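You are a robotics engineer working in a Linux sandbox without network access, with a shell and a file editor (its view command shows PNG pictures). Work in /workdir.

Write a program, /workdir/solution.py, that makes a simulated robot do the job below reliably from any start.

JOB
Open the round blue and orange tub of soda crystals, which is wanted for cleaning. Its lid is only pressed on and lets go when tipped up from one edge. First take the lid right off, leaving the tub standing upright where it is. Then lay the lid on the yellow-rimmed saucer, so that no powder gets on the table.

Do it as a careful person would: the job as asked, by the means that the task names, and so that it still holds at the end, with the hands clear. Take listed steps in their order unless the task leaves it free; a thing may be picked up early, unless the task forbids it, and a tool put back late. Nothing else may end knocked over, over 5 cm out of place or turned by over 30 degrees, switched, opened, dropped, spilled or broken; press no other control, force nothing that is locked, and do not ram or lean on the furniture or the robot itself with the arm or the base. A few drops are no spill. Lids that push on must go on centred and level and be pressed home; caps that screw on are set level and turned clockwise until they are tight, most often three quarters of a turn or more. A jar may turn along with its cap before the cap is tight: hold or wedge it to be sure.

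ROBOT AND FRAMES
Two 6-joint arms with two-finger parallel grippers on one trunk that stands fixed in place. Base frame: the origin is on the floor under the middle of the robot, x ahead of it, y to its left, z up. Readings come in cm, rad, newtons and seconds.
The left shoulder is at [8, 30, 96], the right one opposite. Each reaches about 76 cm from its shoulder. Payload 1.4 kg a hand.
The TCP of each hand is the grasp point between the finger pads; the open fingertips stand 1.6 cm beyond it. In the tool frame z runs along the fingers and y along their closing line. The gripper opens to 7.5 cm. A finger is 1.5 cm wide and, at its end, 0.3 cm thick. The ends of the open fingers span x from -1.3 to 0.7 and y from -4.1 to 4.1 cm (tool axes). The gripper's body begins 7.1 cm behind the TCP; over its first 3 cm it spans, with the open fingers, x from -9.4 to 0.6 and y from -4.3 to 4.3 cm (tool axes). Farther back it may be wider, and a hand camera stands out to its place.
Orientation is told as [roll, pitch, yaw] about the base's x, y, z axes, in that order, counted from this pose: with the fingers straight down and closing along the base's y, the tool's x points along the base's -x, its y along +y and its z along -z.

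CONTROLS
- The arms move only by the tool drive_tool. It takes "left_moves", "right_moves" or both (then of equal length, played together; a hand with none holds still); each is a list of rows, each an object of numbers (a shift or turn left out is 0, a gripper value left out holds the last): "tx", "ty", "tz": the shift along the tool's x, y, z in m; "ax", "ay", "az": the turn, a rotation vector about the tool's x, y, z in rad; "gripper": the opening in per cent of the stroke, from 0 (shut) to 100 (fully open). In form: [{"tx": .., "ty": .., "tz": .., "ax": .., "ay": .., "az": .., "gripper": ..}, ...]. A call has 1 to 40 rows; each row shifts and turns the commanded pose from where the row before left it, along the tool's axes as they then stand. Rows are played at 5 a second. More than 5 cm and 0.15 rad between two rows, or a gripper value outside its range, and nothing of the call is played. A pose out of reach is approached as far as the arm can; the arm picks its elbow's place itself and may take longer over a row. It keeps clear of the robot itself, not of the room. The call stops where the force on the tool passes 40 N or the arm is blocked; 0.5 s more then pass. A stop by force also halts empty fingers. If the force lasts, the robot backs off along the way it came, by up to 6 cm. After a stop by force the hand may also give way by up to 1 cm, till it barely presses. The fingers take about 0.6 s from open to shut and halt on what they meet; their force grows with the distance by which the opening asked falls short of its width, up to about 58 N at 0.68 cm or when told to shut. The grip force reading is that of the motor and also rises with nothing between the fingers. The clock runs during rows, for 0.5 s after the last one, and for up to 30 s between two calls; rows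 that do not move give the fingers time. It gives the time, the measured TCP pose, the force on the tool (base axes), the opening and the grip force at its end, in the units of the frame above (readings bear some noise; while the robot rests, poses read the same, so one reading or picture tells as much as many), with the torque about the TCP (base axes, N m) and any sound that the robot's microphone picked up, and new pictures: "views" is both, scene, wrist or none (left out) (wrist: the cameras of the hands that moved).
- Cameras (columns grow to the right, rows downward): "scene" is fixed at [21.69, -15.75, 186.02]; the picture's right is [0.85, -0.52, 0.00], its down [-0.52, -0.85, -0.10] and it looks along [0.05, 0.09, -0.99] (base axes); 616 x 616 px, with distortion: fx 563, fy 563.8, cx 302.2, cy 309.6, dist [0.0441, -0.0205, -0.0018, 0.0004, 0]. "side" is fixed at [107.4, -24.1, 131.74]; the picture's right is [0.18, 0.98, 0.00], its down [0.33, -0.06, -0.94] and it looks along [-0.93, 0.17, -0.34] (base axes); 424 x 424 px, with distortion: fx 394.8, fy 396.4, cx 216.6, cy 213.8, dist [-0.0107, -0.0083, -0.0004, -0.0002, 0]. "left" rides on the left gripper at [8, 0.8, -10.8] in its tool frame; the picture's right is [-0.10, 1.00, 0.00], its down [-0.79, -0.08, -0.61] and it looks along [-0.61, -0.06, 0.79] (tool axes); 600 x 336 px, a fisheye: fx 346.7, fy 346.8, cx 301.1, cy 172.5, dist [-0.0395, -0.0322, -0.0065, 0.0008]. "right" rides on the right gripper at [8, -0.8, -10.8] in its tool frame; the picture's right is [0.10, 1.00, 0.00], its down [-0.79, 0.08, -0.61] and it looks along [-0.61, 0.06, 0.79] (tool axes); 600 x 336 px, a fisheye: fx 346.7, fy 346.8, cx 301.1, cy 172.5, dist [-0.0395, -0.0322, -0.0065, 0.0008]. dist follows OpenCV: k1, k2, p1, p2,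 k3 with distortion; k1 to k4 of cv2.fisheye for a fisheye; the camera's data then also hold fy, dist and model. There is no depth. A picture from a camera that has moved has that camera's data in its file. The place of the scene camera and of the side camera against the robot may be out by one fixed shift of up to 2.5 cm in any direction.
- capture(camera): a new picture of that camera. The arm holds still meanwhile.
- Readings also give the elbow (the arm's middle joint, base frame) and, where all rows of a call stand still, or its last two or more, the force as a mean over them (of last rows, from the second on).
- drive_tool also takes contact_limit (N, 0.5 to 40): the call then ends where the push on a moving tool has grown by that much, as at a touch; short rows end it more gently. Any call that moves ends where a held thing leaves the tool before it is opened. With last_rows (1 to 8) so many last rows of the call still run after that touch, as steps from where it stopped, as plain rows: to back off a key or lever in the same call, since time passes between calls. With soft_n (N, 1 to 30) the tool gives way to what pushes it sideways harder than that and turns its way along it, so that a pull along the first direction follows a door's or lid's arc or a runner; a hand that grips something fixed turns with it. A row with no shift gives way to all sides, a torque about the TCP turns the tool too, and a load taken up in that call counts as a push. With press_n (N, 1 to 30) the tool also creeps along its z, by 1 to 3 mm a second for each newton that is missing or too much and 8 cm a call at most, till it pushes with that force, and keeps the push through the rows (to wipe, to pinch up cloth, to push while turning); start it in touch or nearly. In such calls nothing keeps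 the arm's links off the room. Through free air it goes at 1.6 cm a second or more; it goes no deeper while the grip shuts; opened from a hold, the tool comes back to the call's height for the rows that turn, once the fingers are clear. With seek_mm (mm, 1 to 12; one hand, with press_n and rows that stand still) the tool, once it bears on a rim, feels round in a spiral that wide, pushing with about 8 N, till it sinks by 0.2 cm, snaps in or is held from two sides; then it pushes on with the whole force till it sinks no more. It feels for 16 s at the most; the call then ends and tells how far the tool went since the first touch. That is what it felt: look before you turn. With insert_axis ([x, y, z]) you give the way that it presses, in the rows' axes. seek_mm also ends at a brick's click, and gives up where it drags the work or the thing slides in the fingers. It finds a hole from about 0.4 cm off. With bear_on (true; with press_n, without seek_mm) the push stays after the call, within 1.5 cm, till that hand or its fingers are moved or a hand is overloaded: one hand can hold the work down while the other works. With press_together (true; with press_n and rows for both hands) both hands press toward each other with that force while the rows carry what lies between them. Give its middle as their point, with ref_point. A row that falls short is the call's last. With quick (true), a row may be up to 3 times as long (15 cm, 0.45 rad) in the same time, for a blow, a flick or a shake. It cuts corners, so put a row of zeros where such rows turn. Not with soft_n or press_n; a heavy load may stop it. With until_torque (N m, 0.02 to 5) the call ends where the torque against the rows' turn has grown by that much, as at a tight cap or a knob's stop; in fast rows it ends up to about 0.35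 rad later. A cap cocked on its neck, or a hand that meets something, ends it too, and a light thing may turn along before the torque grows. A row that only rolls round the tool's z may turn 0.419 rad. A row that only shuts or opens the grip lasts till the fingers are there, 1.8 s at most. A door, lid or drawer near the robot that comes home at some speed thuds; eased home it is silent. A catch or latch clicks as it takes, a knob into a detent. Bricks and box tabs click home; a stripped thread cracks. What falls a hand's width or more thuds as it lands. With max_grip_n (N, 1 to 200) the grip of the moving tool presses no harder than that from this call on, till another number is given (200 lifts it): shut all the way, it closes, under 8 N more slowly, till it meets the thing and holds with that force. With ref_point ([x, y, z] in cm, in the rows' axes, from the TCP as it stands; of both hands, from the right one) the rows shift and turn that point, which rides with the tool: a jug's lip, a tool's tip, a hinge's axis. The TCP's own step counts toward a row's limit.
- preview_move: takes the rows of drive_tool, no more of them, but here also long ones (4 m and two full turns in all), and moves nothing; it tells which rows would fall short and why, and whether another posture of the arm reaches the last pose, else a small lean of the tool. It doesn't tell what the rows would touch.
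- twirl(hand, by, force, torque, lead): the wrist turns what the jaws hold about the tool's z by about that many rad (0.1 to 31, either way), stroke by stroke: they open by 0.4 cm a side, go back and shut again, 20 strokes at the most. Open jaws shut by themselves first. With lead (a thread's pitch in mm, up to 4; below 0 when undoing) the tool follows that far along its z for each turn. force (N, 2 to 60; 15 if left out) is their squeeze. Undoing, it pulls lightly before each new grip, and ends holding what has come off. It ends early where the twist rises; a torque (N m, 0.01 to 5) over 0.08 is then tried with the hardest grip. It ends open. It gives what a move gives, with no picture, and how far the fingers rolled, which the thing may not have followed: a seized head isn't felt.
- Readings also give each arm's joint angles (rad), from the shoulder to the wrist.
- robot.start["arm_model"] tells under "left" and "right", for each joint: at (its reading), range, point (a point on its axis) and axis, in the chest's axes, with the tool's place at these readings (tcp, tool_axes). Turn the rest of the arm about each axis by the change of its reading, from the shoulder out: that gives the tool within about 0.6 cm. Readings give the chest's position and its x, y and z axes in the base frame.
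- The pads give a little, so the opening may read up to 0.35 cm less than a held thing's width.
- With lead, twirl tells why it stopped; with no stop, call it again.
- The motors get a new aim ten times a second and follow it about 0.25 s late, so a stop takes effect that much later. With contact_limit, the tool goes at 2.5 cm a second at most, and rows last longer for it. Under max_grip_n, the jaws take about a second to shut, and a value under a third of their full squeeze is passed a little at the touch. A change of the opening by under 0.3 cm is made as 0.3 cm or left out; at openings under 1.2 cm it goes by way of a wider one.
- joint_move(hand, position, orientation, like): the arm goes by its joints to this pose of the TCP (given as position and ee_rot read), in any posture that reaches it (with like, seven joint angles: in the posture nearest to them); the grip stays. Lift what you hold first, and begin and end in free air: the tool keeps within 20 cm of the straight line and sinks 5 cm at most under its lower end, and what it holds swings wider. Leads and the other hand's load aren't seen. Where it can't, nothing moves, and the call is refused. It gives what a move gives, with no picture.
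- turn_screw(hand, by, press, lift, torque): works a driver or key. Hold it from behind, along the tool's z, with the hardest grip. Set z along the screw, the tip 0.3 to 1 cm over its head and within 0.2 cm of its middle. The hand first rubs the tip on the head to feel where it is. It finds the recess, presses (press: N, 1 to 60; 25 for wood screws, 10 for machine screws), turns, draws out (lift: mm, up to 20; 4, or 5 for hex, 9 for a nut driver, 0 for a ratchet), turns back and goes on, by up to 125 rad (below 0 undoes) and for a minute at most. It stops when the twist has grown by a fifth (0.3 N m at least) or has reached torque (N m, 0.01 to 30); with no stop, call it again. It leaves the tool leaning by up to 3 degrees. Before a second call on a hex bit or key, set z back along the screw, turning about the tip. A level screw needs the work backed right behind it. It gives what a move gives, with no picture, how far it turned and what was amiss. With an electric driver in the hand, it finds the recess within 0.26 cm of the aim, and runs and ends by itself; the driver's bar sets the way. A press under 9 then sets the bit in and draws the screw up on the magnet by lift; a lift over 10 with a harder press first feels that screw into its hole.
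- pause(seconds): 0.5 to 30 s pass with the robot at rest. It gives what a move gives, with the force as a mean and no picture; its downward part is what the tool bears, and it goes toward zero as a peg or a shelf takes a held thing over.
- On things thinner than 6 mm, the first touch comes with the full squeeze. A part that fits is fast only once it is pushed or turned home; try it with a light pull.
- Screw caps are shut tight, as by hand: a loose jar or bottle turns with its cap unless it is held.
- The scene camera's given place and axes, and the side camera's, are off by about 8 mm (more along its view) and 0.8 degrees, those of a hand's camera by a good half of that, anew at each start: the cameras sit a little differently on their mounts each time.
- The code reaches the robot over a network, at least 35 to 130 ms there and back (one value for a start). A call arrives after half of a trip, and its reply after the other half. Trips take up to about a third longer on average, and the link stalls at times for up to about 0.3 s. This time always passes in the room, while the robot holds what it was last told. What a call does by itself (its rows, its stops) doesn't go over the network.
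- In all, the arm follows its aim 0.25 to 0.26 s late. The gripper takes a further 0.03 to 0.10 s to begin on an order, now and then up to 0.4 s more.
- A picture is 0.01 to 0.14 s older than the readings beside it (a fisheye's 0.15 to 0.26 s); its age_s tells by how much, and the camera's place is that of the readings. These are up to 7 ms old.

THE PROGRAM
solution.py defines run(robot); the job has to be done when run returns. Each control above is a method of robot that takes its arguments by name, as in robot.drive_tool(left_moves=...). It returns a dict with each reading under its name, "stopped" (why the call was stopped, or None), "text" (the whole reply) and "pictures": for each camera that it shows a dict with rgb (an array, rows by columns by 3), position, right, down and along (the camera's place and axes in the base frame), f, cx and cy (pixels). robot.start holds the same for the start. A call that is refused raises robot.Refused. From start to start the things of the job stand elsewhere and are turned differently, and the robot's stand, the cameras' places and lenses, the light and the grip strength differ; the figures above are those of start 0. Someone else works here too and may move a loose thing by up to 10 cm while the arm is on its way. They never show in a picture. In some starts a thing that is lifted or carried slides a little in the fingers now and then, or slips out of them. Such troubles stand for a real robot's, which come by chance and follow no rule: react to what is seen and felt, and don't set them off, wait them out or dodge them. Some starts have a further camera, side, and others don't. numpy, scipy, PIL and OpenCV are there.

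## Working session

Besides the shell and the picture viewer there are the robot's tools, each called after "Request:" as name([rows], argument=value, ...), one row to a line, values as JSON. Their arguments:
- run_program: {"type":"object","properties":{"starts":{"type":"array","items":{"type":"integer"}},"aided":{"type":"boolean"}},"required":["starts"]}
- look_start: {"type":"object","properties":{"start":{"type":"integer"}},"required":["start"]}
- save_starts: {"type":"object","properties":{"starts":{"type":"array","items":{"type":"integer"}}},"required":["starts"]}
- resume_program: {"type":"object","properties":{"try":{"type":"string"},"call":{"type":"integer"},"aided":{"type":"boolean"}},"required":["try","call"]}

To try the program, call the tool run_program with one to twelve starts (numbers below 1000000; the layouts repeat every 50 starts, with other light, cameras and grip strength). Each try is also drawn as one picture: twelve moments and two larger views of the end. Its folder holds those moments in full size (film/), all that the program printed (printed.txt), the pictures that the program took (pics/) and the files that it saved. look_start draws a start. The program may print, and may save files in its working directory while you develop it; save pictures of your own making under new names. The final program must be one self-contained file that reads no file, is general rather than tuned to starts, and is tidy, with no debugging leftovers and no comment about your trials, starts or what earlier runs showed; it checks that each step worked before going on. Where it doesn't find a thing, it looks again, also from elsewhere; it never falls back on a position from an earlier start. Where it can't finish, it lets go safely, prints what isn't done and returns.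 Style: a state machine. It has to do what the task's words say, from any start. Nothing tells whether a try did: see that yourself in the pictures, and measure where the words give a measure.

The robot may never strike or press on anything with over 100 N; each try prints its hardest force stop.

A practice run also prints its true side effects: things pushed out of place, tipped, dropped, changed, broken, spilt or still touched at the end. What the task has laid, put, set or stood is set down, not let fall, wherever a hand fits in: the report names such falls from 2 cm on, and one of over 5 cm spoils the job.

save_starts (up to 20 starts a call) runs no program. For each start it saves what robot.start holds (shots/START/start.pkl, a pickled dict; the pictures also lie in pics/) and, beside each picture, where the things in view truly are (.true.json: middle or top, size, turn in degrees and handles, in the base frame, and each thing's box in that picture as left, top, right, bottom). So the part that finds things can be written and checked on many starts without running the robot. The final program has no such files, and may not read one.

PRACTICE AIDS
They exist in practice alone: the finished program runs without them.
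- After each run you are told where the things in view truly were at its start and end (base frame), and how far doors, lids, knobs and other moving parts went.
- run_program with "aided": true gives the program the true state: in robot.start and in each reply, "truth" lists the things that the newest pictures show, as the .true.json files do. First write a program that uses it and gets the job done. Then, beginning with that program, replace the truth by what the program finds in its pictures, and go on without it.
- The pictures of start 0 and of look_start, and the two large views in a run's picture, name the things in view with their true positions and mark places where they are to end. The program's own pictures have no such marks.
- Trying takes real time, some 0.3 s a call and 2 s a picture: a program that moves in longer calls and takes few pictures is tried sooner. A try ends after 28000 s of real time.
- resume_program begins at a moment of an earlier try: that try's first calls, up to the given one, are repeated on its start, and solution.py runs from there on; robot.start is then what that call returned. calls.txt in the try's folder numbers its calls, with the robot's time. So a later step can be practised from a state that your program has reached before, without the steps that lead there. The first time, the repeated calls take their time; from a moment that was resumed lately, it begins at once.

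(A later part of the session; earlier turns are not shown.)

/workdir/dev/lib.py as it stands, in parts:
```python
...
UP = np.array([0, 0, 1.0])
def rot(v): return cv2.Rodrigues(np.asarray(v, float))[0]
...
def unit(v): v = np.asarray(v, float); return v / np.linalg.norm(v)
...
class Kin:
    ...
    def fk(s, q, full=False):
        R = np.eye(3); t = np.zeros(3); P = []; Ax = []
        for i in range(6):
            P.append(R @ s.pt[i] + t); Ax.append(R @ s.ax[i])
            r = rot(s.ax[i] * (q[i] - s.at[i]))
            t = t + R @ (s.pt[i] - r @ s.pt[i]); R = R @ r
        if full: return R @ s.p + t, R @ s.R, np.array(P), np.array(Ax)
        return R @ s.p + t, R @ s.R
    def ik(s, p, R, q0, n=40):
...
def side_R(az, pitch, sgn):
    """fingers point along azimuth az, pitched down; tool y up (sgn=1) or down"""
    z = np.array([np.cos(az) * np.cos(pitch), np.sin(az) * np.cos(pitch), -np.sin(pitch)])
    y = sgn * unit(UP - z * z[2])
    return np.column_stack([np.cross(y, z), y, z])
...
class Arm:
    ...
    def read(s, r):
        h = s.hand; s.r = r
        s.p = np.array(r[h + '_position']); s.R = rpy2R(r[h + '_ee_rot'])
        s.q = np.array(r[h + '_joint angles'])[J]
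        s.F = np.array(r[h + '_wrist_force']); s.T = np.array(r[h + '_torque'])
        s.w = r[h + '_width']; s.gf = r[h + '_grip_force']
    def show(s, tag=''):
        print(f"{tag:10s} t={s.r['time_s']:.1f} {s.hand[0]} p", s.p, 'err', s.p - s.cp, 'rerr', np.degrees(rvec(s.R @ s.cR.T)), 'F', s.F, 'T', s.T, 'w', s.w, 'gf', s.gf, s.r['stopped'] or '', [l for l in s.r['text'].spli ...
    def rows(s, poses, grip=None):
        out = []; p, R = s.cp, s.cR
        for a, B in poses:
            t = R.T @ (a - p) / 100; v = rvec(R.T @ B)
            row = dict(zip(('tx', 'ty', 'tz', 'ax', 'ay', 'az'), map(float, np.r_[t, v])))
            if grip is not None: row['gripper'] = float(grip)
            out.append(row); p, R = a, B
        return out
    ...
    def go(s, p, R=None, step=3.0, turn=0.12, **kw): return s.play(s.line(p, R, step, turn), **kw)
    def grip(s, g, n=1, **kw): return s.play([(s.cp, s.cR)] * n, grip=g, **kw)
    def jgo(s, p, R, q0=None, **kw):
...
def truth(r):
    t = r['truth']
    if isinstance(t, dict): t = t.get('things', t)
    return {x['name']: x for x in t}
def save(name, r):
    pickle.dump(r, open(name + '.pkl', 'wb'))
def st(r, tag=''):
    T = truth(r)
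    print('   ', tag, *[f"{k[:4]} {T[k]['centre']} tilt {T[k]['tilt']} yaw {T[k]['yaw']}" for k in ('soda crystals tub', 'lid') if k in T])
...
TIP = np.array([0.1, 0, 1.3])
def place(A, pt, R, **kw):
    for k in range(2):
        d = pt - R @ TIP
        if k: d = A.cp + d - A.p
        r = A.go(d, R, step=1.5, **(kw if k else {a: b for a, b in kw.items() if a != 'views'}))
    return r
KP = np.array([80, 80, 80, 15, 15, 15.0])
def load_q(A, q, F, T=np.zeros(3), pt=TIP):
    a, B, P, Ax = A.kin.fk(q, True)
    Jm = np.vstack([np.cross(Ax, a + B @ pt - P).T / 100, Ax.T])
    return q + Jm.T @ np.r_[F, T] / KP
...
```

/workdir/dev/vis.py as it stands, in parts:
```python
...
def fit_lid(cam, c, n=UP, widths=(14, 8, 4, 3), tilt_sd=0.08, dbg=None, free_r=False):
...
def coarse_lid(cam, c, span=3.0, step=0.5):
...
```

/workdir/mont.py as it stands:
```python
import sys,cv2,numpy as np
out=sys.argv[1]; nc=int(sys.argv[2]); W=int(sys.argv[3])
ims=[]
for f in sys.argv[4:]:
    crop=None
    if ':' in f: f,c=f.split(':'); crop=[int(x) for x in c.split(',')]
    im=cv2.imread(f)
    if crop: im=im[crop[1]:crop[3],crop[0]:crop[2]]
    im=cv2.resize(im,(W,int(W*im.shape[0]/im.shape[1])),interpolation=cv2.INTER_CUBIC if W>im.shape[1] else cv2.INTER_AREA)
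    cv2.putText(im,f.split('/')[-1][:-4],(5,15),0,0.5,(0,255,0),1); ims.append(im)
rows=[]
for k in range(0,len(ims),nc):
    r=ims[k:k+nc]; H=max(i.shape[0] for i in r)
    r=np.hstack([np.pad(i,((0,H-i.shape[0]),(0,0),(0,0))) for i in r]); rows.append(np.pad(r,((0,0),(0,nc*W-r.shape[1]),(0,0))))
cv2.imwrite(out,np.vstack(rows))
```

Request:
run_program(starts=[7], aided=true)

```text
start 7: the program ran to its end; ended at 29 s after 20 calls; force stops 0; side effects: tub with lid/cap is still touched; picture: runs/013_start7/film.png
truly, at the start (base frame, cm): soda crystals tub middle [51.2, -11.1, 94.0], turned 83.0 degrees; lid middle [51.2, -11.1, 99.2], turned 83.0 degrees; saucer middle [48.0, 12.2, 89.5], turned -131.0 degrees; ramekin middle [66.3, -42.0, 90.9], turned -90.0 degrees; round stool seat middle [14.0, -56.0, 64.3], turned to -0.0 degrees (shut -1350.0, open 4050.0)
truly, at the end (base frame, cm): soda crystals tub middle [51.8, -11.7, 94.0], turned 81.0 degrees; lid middle [51.8, -11.7, 99.2], turned 81.0 degrees; saucer middle [48.0, 12.2, 89.5], turned -131.0 degrees; ramekin middle [66.3, -42.0, 90.9], turned -90.0 degrees
truly, parts that move: round stool seat turns from -1350 (shut) to 4050 (open) degrees: -0 at the start, -0 to -0 on the way, -0 at the end
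{'c': array([ 51.33, -11.52, 100.03]), 'n': array([-0.02,  0.03,  1.  ]), 'good': 108, 'of': 134, 'med': 0.5243654722267388, 'label': np.float64(4.94919601946816)}
shut       t=15.2 l p [50.01 -5.19 99.96] err [0.16 0.55 0.78] rerr [-0.84 -0.88  0.47] F [-3.2  3.3  2. ] T [ 0.02  0.24 -0.08] w 0.85 gf 57.6  
     soda [51.6, -11.9, 94.0] tilt 0 yaw 81.0 lid [51.6, -11.9, 99.2] tilt 0 yaw 81.0
[ 0.52  0.61  2.07 -1.18  0.79 -1.55]
touch      t=19.9 r p [ 52.28 -16.52 101.55] err [0.16 0.02 0.55] rerr [ 0.37 -0.64  0.13] F [3.7 0.8 4.9] T [0.01 0.05 0.04] w 0.0 gf 38.0  
press      t=23.4 r p [ 51.96 -16.65 100.23] err [6.34 1.84 9.58] rerr [  6.49 -22.85  -0.06] F [ 0.1  0.4 24.7] T [ 0.   -0.08  0.02] w 0.0 gf 38.9  
[ 0.    0.14  0.11  0.17 -0.   -0.  ]
     soda [51.6, -11.9, 94.0] tilt 0 yaw 81.0 lid [51.6, -11.9, 99.2] tilt 0 yaw 81.0
F 6.0 [ 50.34  -4.86 100.23] [ 0.5 -1.7 -5.4] 0.85 [-0.98 -3.66 -2.29 -9.31  1.42 -2.02] R [51.96, -16.66, 100.22] [-1.2  0.2 24.3] None
     soda [51.6, -11.9, 94.0] tilt 0 yaw 81.0 lid [51.6, -11.9, 99.2] tilt 0 yaw 81.0
F 8.0 [ 50.38  -4.81 100.31] [ 2.6 -3.6 -9.3] 0.85 [ -1.62  -4.85  -2.94 -12.46   1.94  -2.73] R [51.96, -16.66, 100.22] [-0.8 -0.2 25. ] None
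     soda [51.6, -11.9, 94.0] tilt 0 yaw 81.0 lid [51.6, -11.9, 99.2] tilt 0 yaw 81.0
F 10.0 [ 50.42  -4.75 100.39] [  1.1  -5.1 -10.1] 0.85 [ -2.26  -6.25  -3.38 -15.61   2.86  -3.34] R [51.96, -16.66, 100.22] [-1.5  0.6 24.4] None
     soda [51.6, -11.9, 94.0] tilt 0 yaw 81.0 lid [51.6, -11.9, 99.2] tilt 0 yaw 81.0
F 12.0 [ 50.45  -4.72 100.46] [  4.9  -8.5 -12.7] 0.85 [ -3.09  -7.54  -4.23 -18.76   3.37  -3.95] R [51.96, -16.65, 100.23] [-1.7 -0.7 24.6] None
     soda [51.6, -11.9, 94.0] tilt 0 yaw 81.0 lid [51.7, -11.9, 99.2] tilt 0 yaw 81.0
F 14.0 [ 50.49  -4.65 100.54] [  6.4  -9.4 -15.6] 0.85 [ -3.73  -8.74  -4.68 -21.92   4.29  -4.56] R [51.96, -16.65, 100.23] [-0.6 -0.9 23.9] None
     soda [51.7, -11.9, 94.0] tilt 0 yaw 81.0 lid [51.7, -11.9, 99.2] tilt 0 yaw 81.0
F 16.0 [ 50.4   -4.7  100.08] [-0.7  0.3 -1. ] 0.83 [ -3.63  -9.71  -5.67 -27.83   5.38  -5.86] R [52.76, -16.34, 101.5] [-0.5 -0.1  3.3] stopped in row 1 (left hand): the arm was blocked (hand on something outside); the commanded pose is now the measured one
     soda [51.8, -11.7, 94.0] tilt 0 yaw 81.0 lid [51.8, -11.7, 99.2] tilt 0 yaw 81.0
```

```bash
cd /workdir; P=runs/013_start7/pics; ls $P | grep png | tr '\n' ' '; python3 mont.py v/a.png 3 600 $P/007_left.png:150,0,450,260 $P/019_left.png:150,0,450,260 $P/013_side.png:70,170,270,350 
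```

```text
000_left.png 000_right.png 000_scene.png 000_side.png 003_left.png 008_left.png 014_scene.png 015_side.png 016_left.png 017_left.png 018_left.png 019_left.png 020_left.png 021_left.png 023_side.png [ WARN:0@0.011] global loadsave.cpp:275 findDecoder imread_('runs/013_start7/pics/007_left.png'): can't open/read file: check file path/integrity
Traceback (most recent call last):
  File "/workdir/mont.py", line 8, in <module>
    if crop: im=im[crop[1]:crop[3],crop[0]:crop[2]]
                ~~^^^^^^^^^^^^^^^^^^^^^^^^^^^^^^^^^
TypeError: 'NoneType' object is not subscriptable
```

View /workdir/v/a.png

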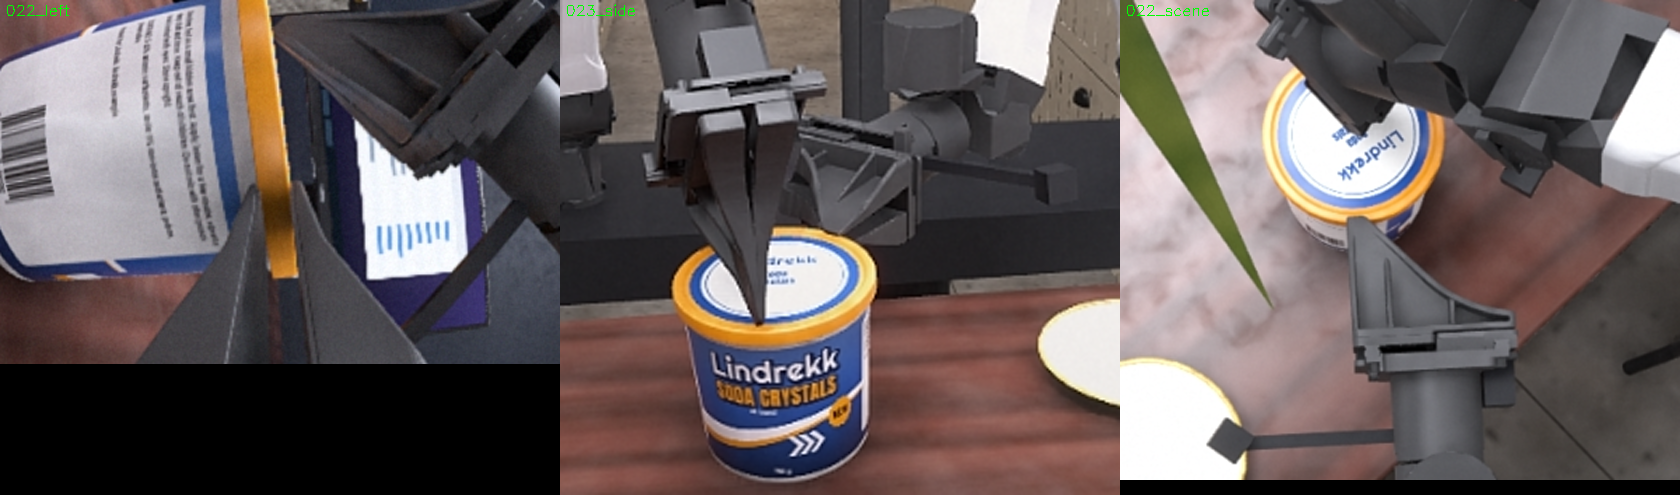

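```bash
cd /workdir; P=runs/013_start7/pics; rm v/a.png; python3 mont.py v/a.png 4 450 $P/008_left.png:150,0,450,260 $P/020_left.png:150,0,450,260 $P/015_side.png:70,170,270,350 $P/014_scene.png:150,50,450,320
```

```text
(no output)
```

View /workdir/v/a.png

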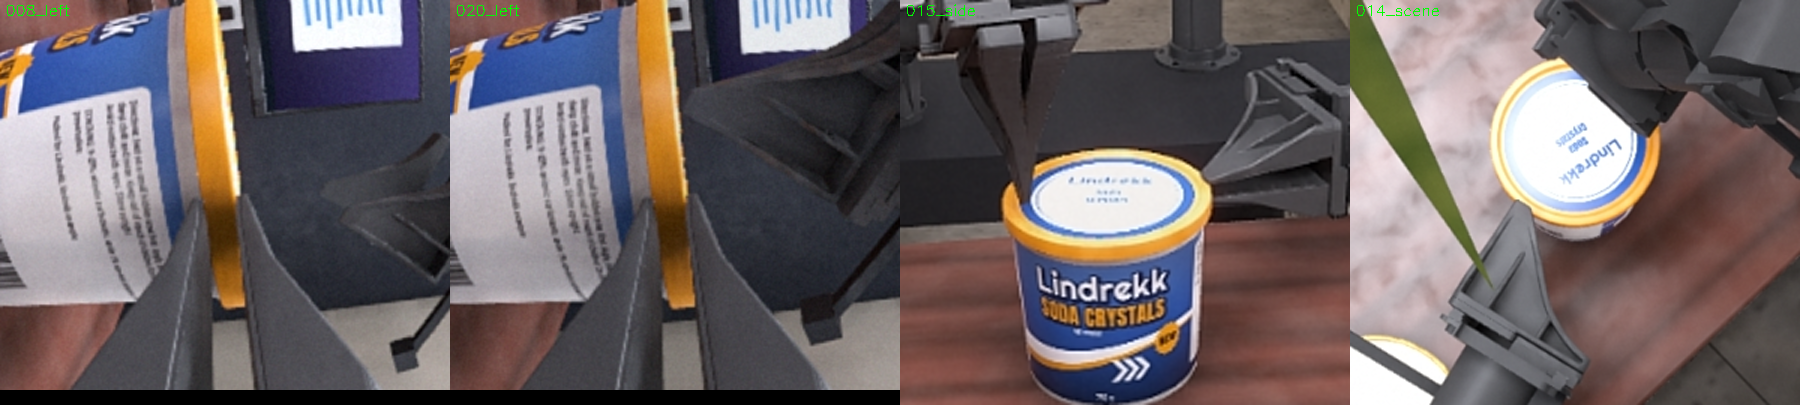

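```bash
cd /workdir; cat > dev/e9.py <<'E'
def both(L, Rr, ql, qr, n, **kw):
    out = {}; ends = []
    for A, q1 in ((L, ql), (Rr, qr)):
        qa = A.kin.ik(A.cp, A.cR, A.q); P = [A.kin.fk(qa + (q1 - qa) * k / n) for k in range(1, n + 1)]
        out[A.hand + '_moves'] = A.rows(P); ends.append(P[-1])
    r = L.robot.drive_tool(**out, **kw)
    for A, e in zip((L, Rr), ends):
        A.read(r); A.cp, A.cR = (A.p.copy(), A.R.copy()) if r['stopped'] else e
    return r
def run(robot):
    T = truth(robot.start); lid = np.array(T['lid']['centre'])
    L, Rr = Arm(robot, 'left'), Arm(robot, 'right')
    for a in (L, Rr):
        r = a.jgo(*a.kin.fk([a.q[0], 0.0, 1.5, 1.0, 1.57, 0]))
    az = np.radians(-85); R = side_R(az, np.radians(-3), 1)
    u = np.array([np.cos(az), np.sin(az), 0]); u0 = u
    r = L.jgo(lid - u * 15 + [0, 0, 8], R, q0=[0.48, 0.45, 1.96, -0.56, 0.67, -1.8], views='wrist'); save('a', r)
    cam = r['pictures']['left']; f = fit_lid(cam, coarse_lid(cam, lid + 0.5 * UP), widths=(8, 5, 3, 3)); print(f)
    c = f['c']; n = f['n']; u = unit(u - n * (u @ n)); lat = np.cross(u, n)
    R = rot(np.cross(UP, n)) @ R
    pt = c - 2.7 * n - u * 5.4
    r = place(L, pt - u * 2, R, grip=13)
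    r = L.go(L.cp + u * 2.4, step=0.5, views='both'); L.show('in'); st(r); print(L.q)
    lid = np.array(truth(r)['lid']['centre'])
    RR = side_R(np.radians(62), np.radians(5), 1); pr = lid - 2.0 * UP + u0 * 5.4
    r = Rr.jgo(pr + u0 * 4 + 8 * UP - RR @ TIP, RR, q0=[-0.09, 0.32, 2.12, -0.47, 0.46, 1.21], grip=0)
    r = place(Rr, pr + u0 * 2, RR)
    r = Rr.go(Rr.cp - u0 * 2.3, step=0.5, views='both'); Rr.show('in'); st(r); L.read(r)
    ql, qr = L.q.copy(), Rr.q.copy()
    r = both(L, Rr, load_q(L, ql, Q * u0), load_q(Rr, qr, -Q * u0), 5, views='both'); L.show('sq'); Rr.show('sq'); st(r)
    robot.capture(camera='side')
    for g in range(18, 50, 5):
        r = L.grip(g, 2, views='wrist'); L.show('open%d' % g); st(r)
        if r['stopped']: break
    robot.capture(camera='side')
Q = 22
E
cat dev/lib.py dev/vis.py dev/e9.py > solution.py
```

```text
(no output)
```

Request:
run_program(starts=[7], aided=true)

```text
start 7: the program ran to its end; ended at 31 s after 20 calls; force stops 0; side effects: tub with lid is still touched; tub with lid/cap is still touched; picture: runs/014_start7/film.png
truly, at the start (base frame, cm): soda crystals tub middle [51.2, -11.1, 94.0], turned 83.0 degrees; lid middle [51.2, -11.1, 99.2], turned 83.0 degrees; saucer middle [48.0, 12.2, 89.5], turned -131.0 degrees; ramekin middle [66.3, -42.0, 90.9], turned -90.0 degrees; round stool seat middle [14.0, -56.0, 64.3], turned to -0.0 degrees (shut -1350.0, open 4050.0)
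truly, at the end (base frame, cm): soda crystals tub middle [51.5, -11.7, 94.0], turned 83.0 degrees; lid middle [51.5, -11.6, 99.7], turned 85.0 degrees; saucer middle [48.0, 12.2, 89.5], turned -131.0 degrees; ramekin middle [66.3, -42.0, 90.9], turned -90.0 degrees
truly, parts that move: round stool seat turns from -1350 (shut) to 4050 (open) degrees: -0 at the start, -0 to -0 on the way, -0 at the end
t=14.6 l p [51.07 -5.01 97.17] err [0.07 0.58 0.4 ] rerr [-0.03 -0.29  0.39] F [-3.1  4.4  2.3] T [-0.02 -0.01 -0.06] w 0.99 gf 0.0  
     soda [51.4, -11.5, 94.0] tilt 0 yaw 81.0 lid [51.4, -11.5, 99.2] tilt 0 yaw 81.0
[ 0.45  0.8   1.93 -1.32  0.55 -1.46]
in         t=22.7 r p [ 51.53 -18.57  96.96] err [ 0.28 -0.78  0.33] rerr [-0.1  -0.6  -0.48] F [ 1.9 -2.5  1.2] T [0.02 0.07 0.08] w 0.0 gf 38.5  
     soda [51.4, -11.6, 94.0] tilt 0 yaw 81.0 lid [51.4, -11.6, 99.2] tilt 0 yaw 81.0
sq         t=24.4 l p [50.68 -5.57 97.25] err [ 4.65  4.91 -0.08] rerr [-0.71 -0.41  9.57] F [-2.4 18.9  2.1] T [ 0.12  0.05 -0.06] w 0.99 gf 0.1  
sq         t=24.4 r p [ 51.37 -18.08  96.99] err [ 3.51 -5.38  0.02] rerr [ -1.24  -1.55 -11.89] F [  3.5 -19.8  -1.8] T [ 0.04  0.09 -0.03] w 0.0 gf 38.4  
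     soda [51.4, -11.6, 94.0] tilt 0 yaw 82.0 lid [51.4, -11.6, 99.2] tilt 0 yaw 82.0
open18     t=25.4 l p [50.66 -5.55 97.42] err [4.63 4.93 0.09] rerr [-0.71 -0.81  9.57] F [-1.2 20.2  1.8] T [ 0.17  0.1  -0.14] w 1.36 gf 0.0  
     soda [51.4, -11.6, 94.0] tilt 0 yaw 82.0 lid [51.4, -11.6, 99.2] tilt 0 yaw 82.0
open23     t=26.4 l p [50.62 -5.56 97.57] err [4.59 4.92 0.24] rerr [-0.89 -0.99  9.56] F [-1.1 19.8  0.3] T [ 0.23  0.08 -0.18] w 1.75 gf 0.1  
     soda [51.5, -11.6, 94.0] tilt 0 yaw 82.0 lid [51.5, -11.6, 99.2] tilt 0 yaw 82.0
open28     t=27.3 l p [50.61 -5.57 97.73] err [4.58 4.91 0.4 ] rerr [-1.12 -1.39  9.54] F [-0.3 19.8 -0.1] T [ 0.25  0.11 -0.07] w 2.12 gf 0.1  
     soda [51.5, -11.6, 94.0] tilt 0 yaw 83.0 lid [51.5, -11.6, 99.2] tilt 0 yaw 83.0
open33     t=28.3 l p [50.56 -5.57 97.85] err [4.53 4.91 0.52] rerr [-1.18 -1.67  9.54] F [-0.3 18.8  0.4] T [ 0.08  0.08 -0.08] w 2.44 gf 0.1  
     soda [51.5, -11.6, 94.0] tilt 0 yaw 83.0 lid [51.5, -11.6, 99.2] tilt 0 yaw 83.0
open38     t=29.3 l p [50.55 -5.56 97.87] err [4.52 4.92 0.54] rerr [-1.18 -1.79  9.54] F [-0.8 19.6  0.1] T [ 0.26  0.05 -0.08] w 2.81 gf 0.0  
     soda [51.5, -11.6, 94.0] tilt 0 yaw 83.0 lid [51.5, -11.7, 99.4] tilt 1 yaw 84.0
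open43     t=30.4 l p [50.55 -5.57 98.07] err [4.52 4.91 0.74] rerr [-1.41 -2.19  9.52] F [-0.5 18.9  1.2] T [ 0.34  0.09 -0.06] w 3.17 gf 0.1  
     soda [51.5, -11.7, 94.0] tilt 0 yaw 83.0 lid [51.5, -11.7, 99.5] tilt 4 yaw 84.0
open48     t=31.4 l p [50.52 -5.52 98.2 ] err [4.49 4.96 0.87] rerr [-1.69 -2.41  9.5 ] F [-0.4 19.1  0.2] T [ 0.36  0.04 -0.01] w 3.56 gf 0.0  
     soda [51.5, -11.7, 94.0] tilt 0 yaw 83.0 lid [51.5, -11.6, 99.7] tilt 6 yaw 85.0
```

```bash
cd /workdir; D=runs/$(ls runs | tail -1); head -12 $D/printed.txt | cut -c1-230; ls $D/pics | grep png | tr '\n' ' '
```

```text
{'c': array([ 51.45, -11.55, 100.  ]), 'n': array([-0.03,  0.03,  1.  ]), 'good': 107, 'of': 134, 'med': 0.5702453051950932, 'label': np.float64(4.94917138464569)}
in         t=14.6 l p [51.07 -5.01 97.17] err [0.07 0.58 0.4 ] rerr [-0.03 -0.29  0.39] F [-3.1  4.4  2.3] T [-0.02 -0.01 -0.06] w 0.99 gf 0.0  
     soda [51.4, -11.5, 94.0] tilt 0 yaw 81.0 lid [51.4, -11.5, 99.2] tilt 0 yaw 81.0
[ 0.45  0.8   1.93 -1.32  0.55 -1.46]
in         t=22.7 r p [ 51.53 -18.57  96.96] err [ 0.28 -0.78  0.33] rerr [-0.1  -0.6  -0.48] F [ 1.9 -2.5  1.2] T [0.02 0.07 0.08] w 0.0 gf 38.5  
     soda [51.4, -11.6, 94.0] tilt 0 yaw 81.0 lid [51.4, -11.6, 99.2] tilt 0 yaw 81.0
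sq         t=24.4 l p [50.68 -5.57 97.25] err [ 4.65  4.91 -0.08] rerr [-0.71 -0.41  9.57] F [-2.4 18.9  2.1] T [ 0.12  0.05 -0.06] w 0.99 gf 0.1  
sq         t=24.4 r p [ 51.37 -18.08  96.99] err [ 3.51 -5.38  0.02] rerr [ -1.24  -1.55 -11.89] F [  3.5 -19.8  -1.8] T [ 0.04  0.09 -0.03] w 0.0 gf 38.4  
     soda [51.4, -11.6, 94.0] tilt 0 yaw 82.0 lid [51.4, -11.6, 99.2] tilt 0 yaw 82.0
open18     t=25.4 l p [50.66 -5.55 97.42] err [4.63 4.93 0.09] rerr [-0.71 -0.81  9.57] F [-1.2 20.2  1.8] T [ 0.17  0.1  -0.14] w 1.36 gf 0.0  
     soda [51.4, -11.6, 94.0] tilt 0 yaw 82.0 lid [51.4, -11.6, 99.2] tilt 0 yaw 82.0
open23     t=26.4 l p [50.62 -5.56 97.57] err [4.59 4.92 0.24] rerr [-0.89 -0.99  9.56] F [-1.1 19.8  0.3] T [ 0.23  0.08 -0.18] w 1.75 gf 0.1  
000_left.png 000_right.png 000_scene.png 000_side.png 003_left.png 007_left.png 007_scene.png 012_right.png 012_scene.png 013_left.png 013_right.png 013_scene.png 014_side.png 015_left.png 016_left.png 017_left.png 018_left.png 019_left.png 020_left.png 022_left.png 023_side.png 
```

```bash
cd /workdir; P=runs/014_start7/pics; rm v/a.png; C=200,20,440,200; python3 mont.py v/a.png 4 430 $P/013_left.png:$C $P/016_left.png:$C $P/018_left.png:$C $P/019_left.png:$C $P/022_left.png:$C $P/013_right.png:150,0,450,225 $P/014_side.png:30,190,310,380 $P/023_side.png:30,190,310,380
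```

```text
(no output)
```

View /workdir/v/a.png

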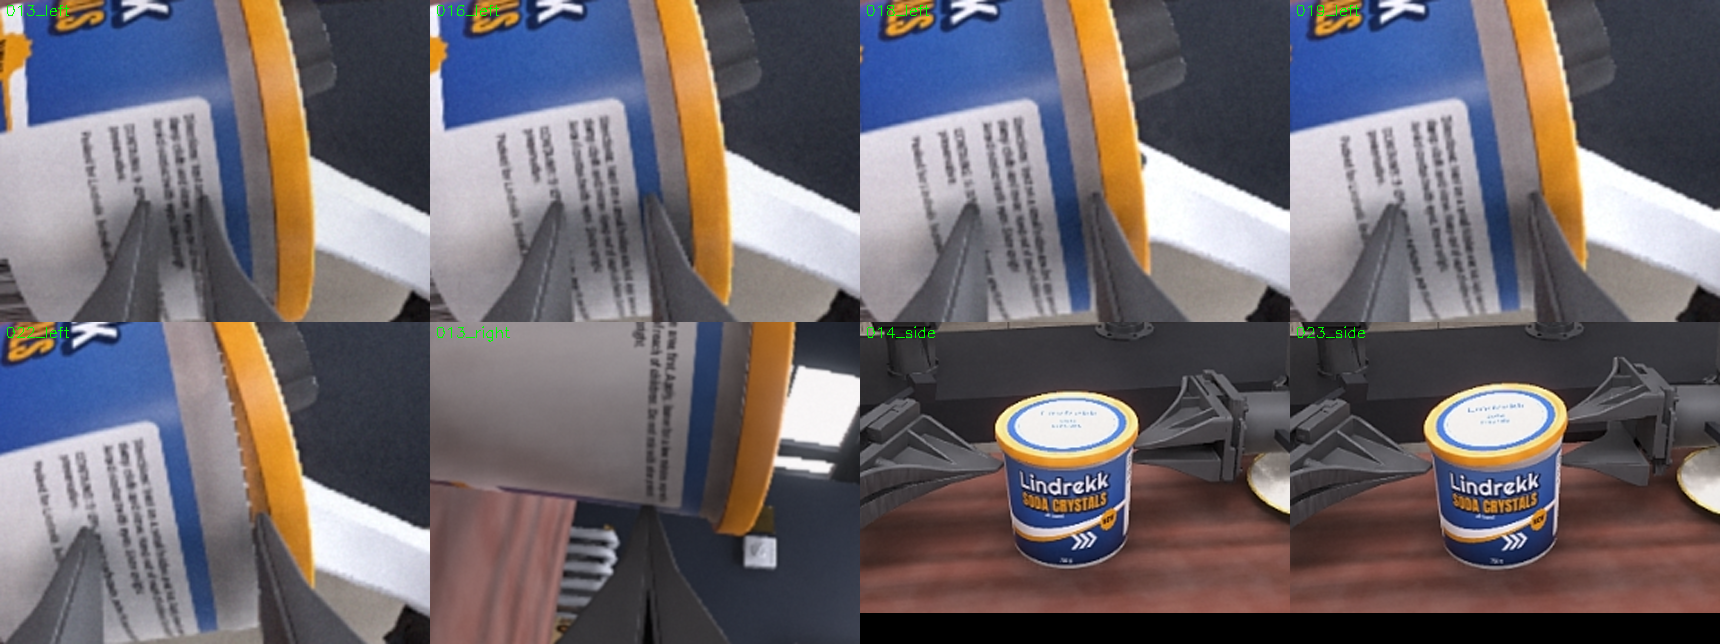

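```bash
cd /workdir
python3 - <<'E'
import pickle,json,cv2,numpy as np
from PIL import Image
ims=[]
for i in range(36):
    s=pickle.load(open(f'shots/{i}/start.pkl','rb'))
    im=s['pictures']['scene']['rgb']; im=np.pad(im,((100,100),(100,100),(0,0)))
    t={x['name']:x for x in json.load(open(f'shots/{i}/pics/000_scene.true.json'))['things']}
    o=[]
    for k in ('lid','saucer'):
        b=t[k]['box']; cx=(b[0]+b[2])//2+100; cy=(b[1]+b[3])//2+100
        o.append(im[cy-75:cy+75,cx-75:cx+75])
    o=np.hstack(o).copy(); cv2.putText(o,str(i),(2,14),0,0.5,(0,255,0),1); ims.append(o)
Image.fromarray(np.vstack([np.hstack(ims[k:k+6]) for k in range(0,36,6)])).save('v/a.png')
E
```

```text
(no output)
```

View /workdir/v/a.png

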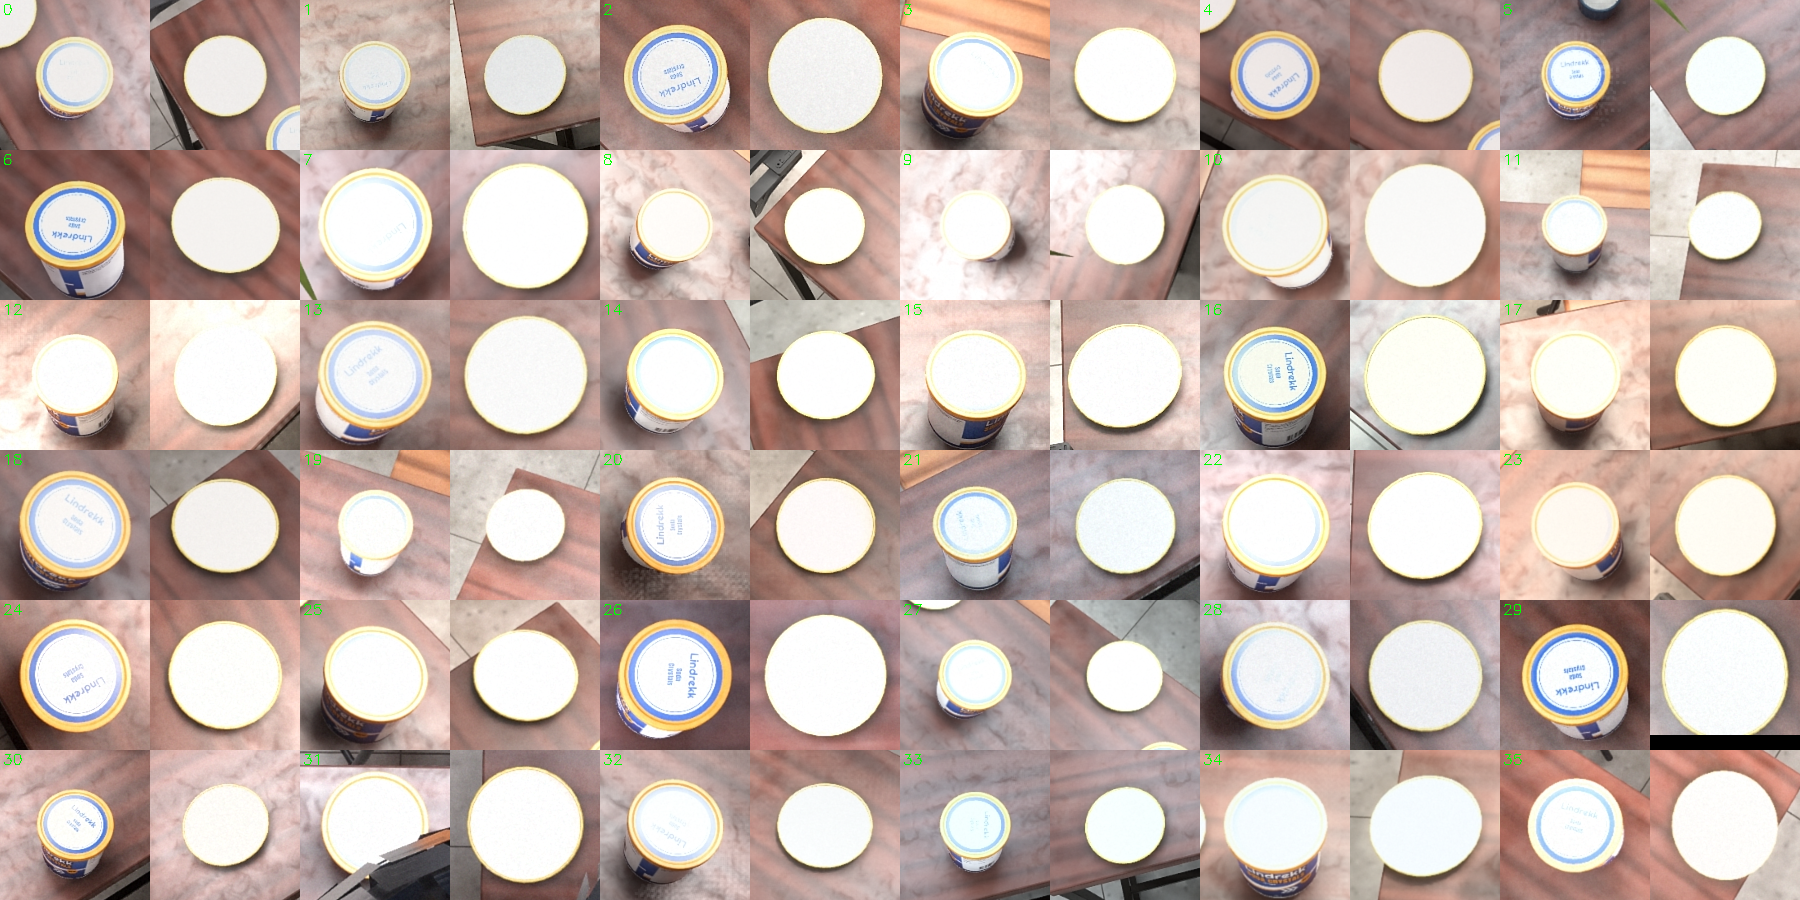

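```bash
cd /workdir; python3 - <<'E'
import pickle,json,cv2,numpy as np
from PIL import Image
rows=[]
for h in ('left','right'):
    ims=[]
    for i in (2,7,13,16):
        s=pickle.load(open(f'shots/{i}/start.pkl','rb'))
        im=s['pictures'][h]['rgb']
        o=np.hstack([im[105:205,160:235],im[105:205,370:445]])
        o=(255*(o/255.)**0.6).astype(np.uint8)
        ims.append(cv2.resize(o,None,fx=3,fy=3,interpolation=cv2.INTER_CUBIC))
    rows.append(np.hstack(ims))
Image.fromarray(np.vstack(rows)).save('v/a.png')
E
```

```text
(no output)
```

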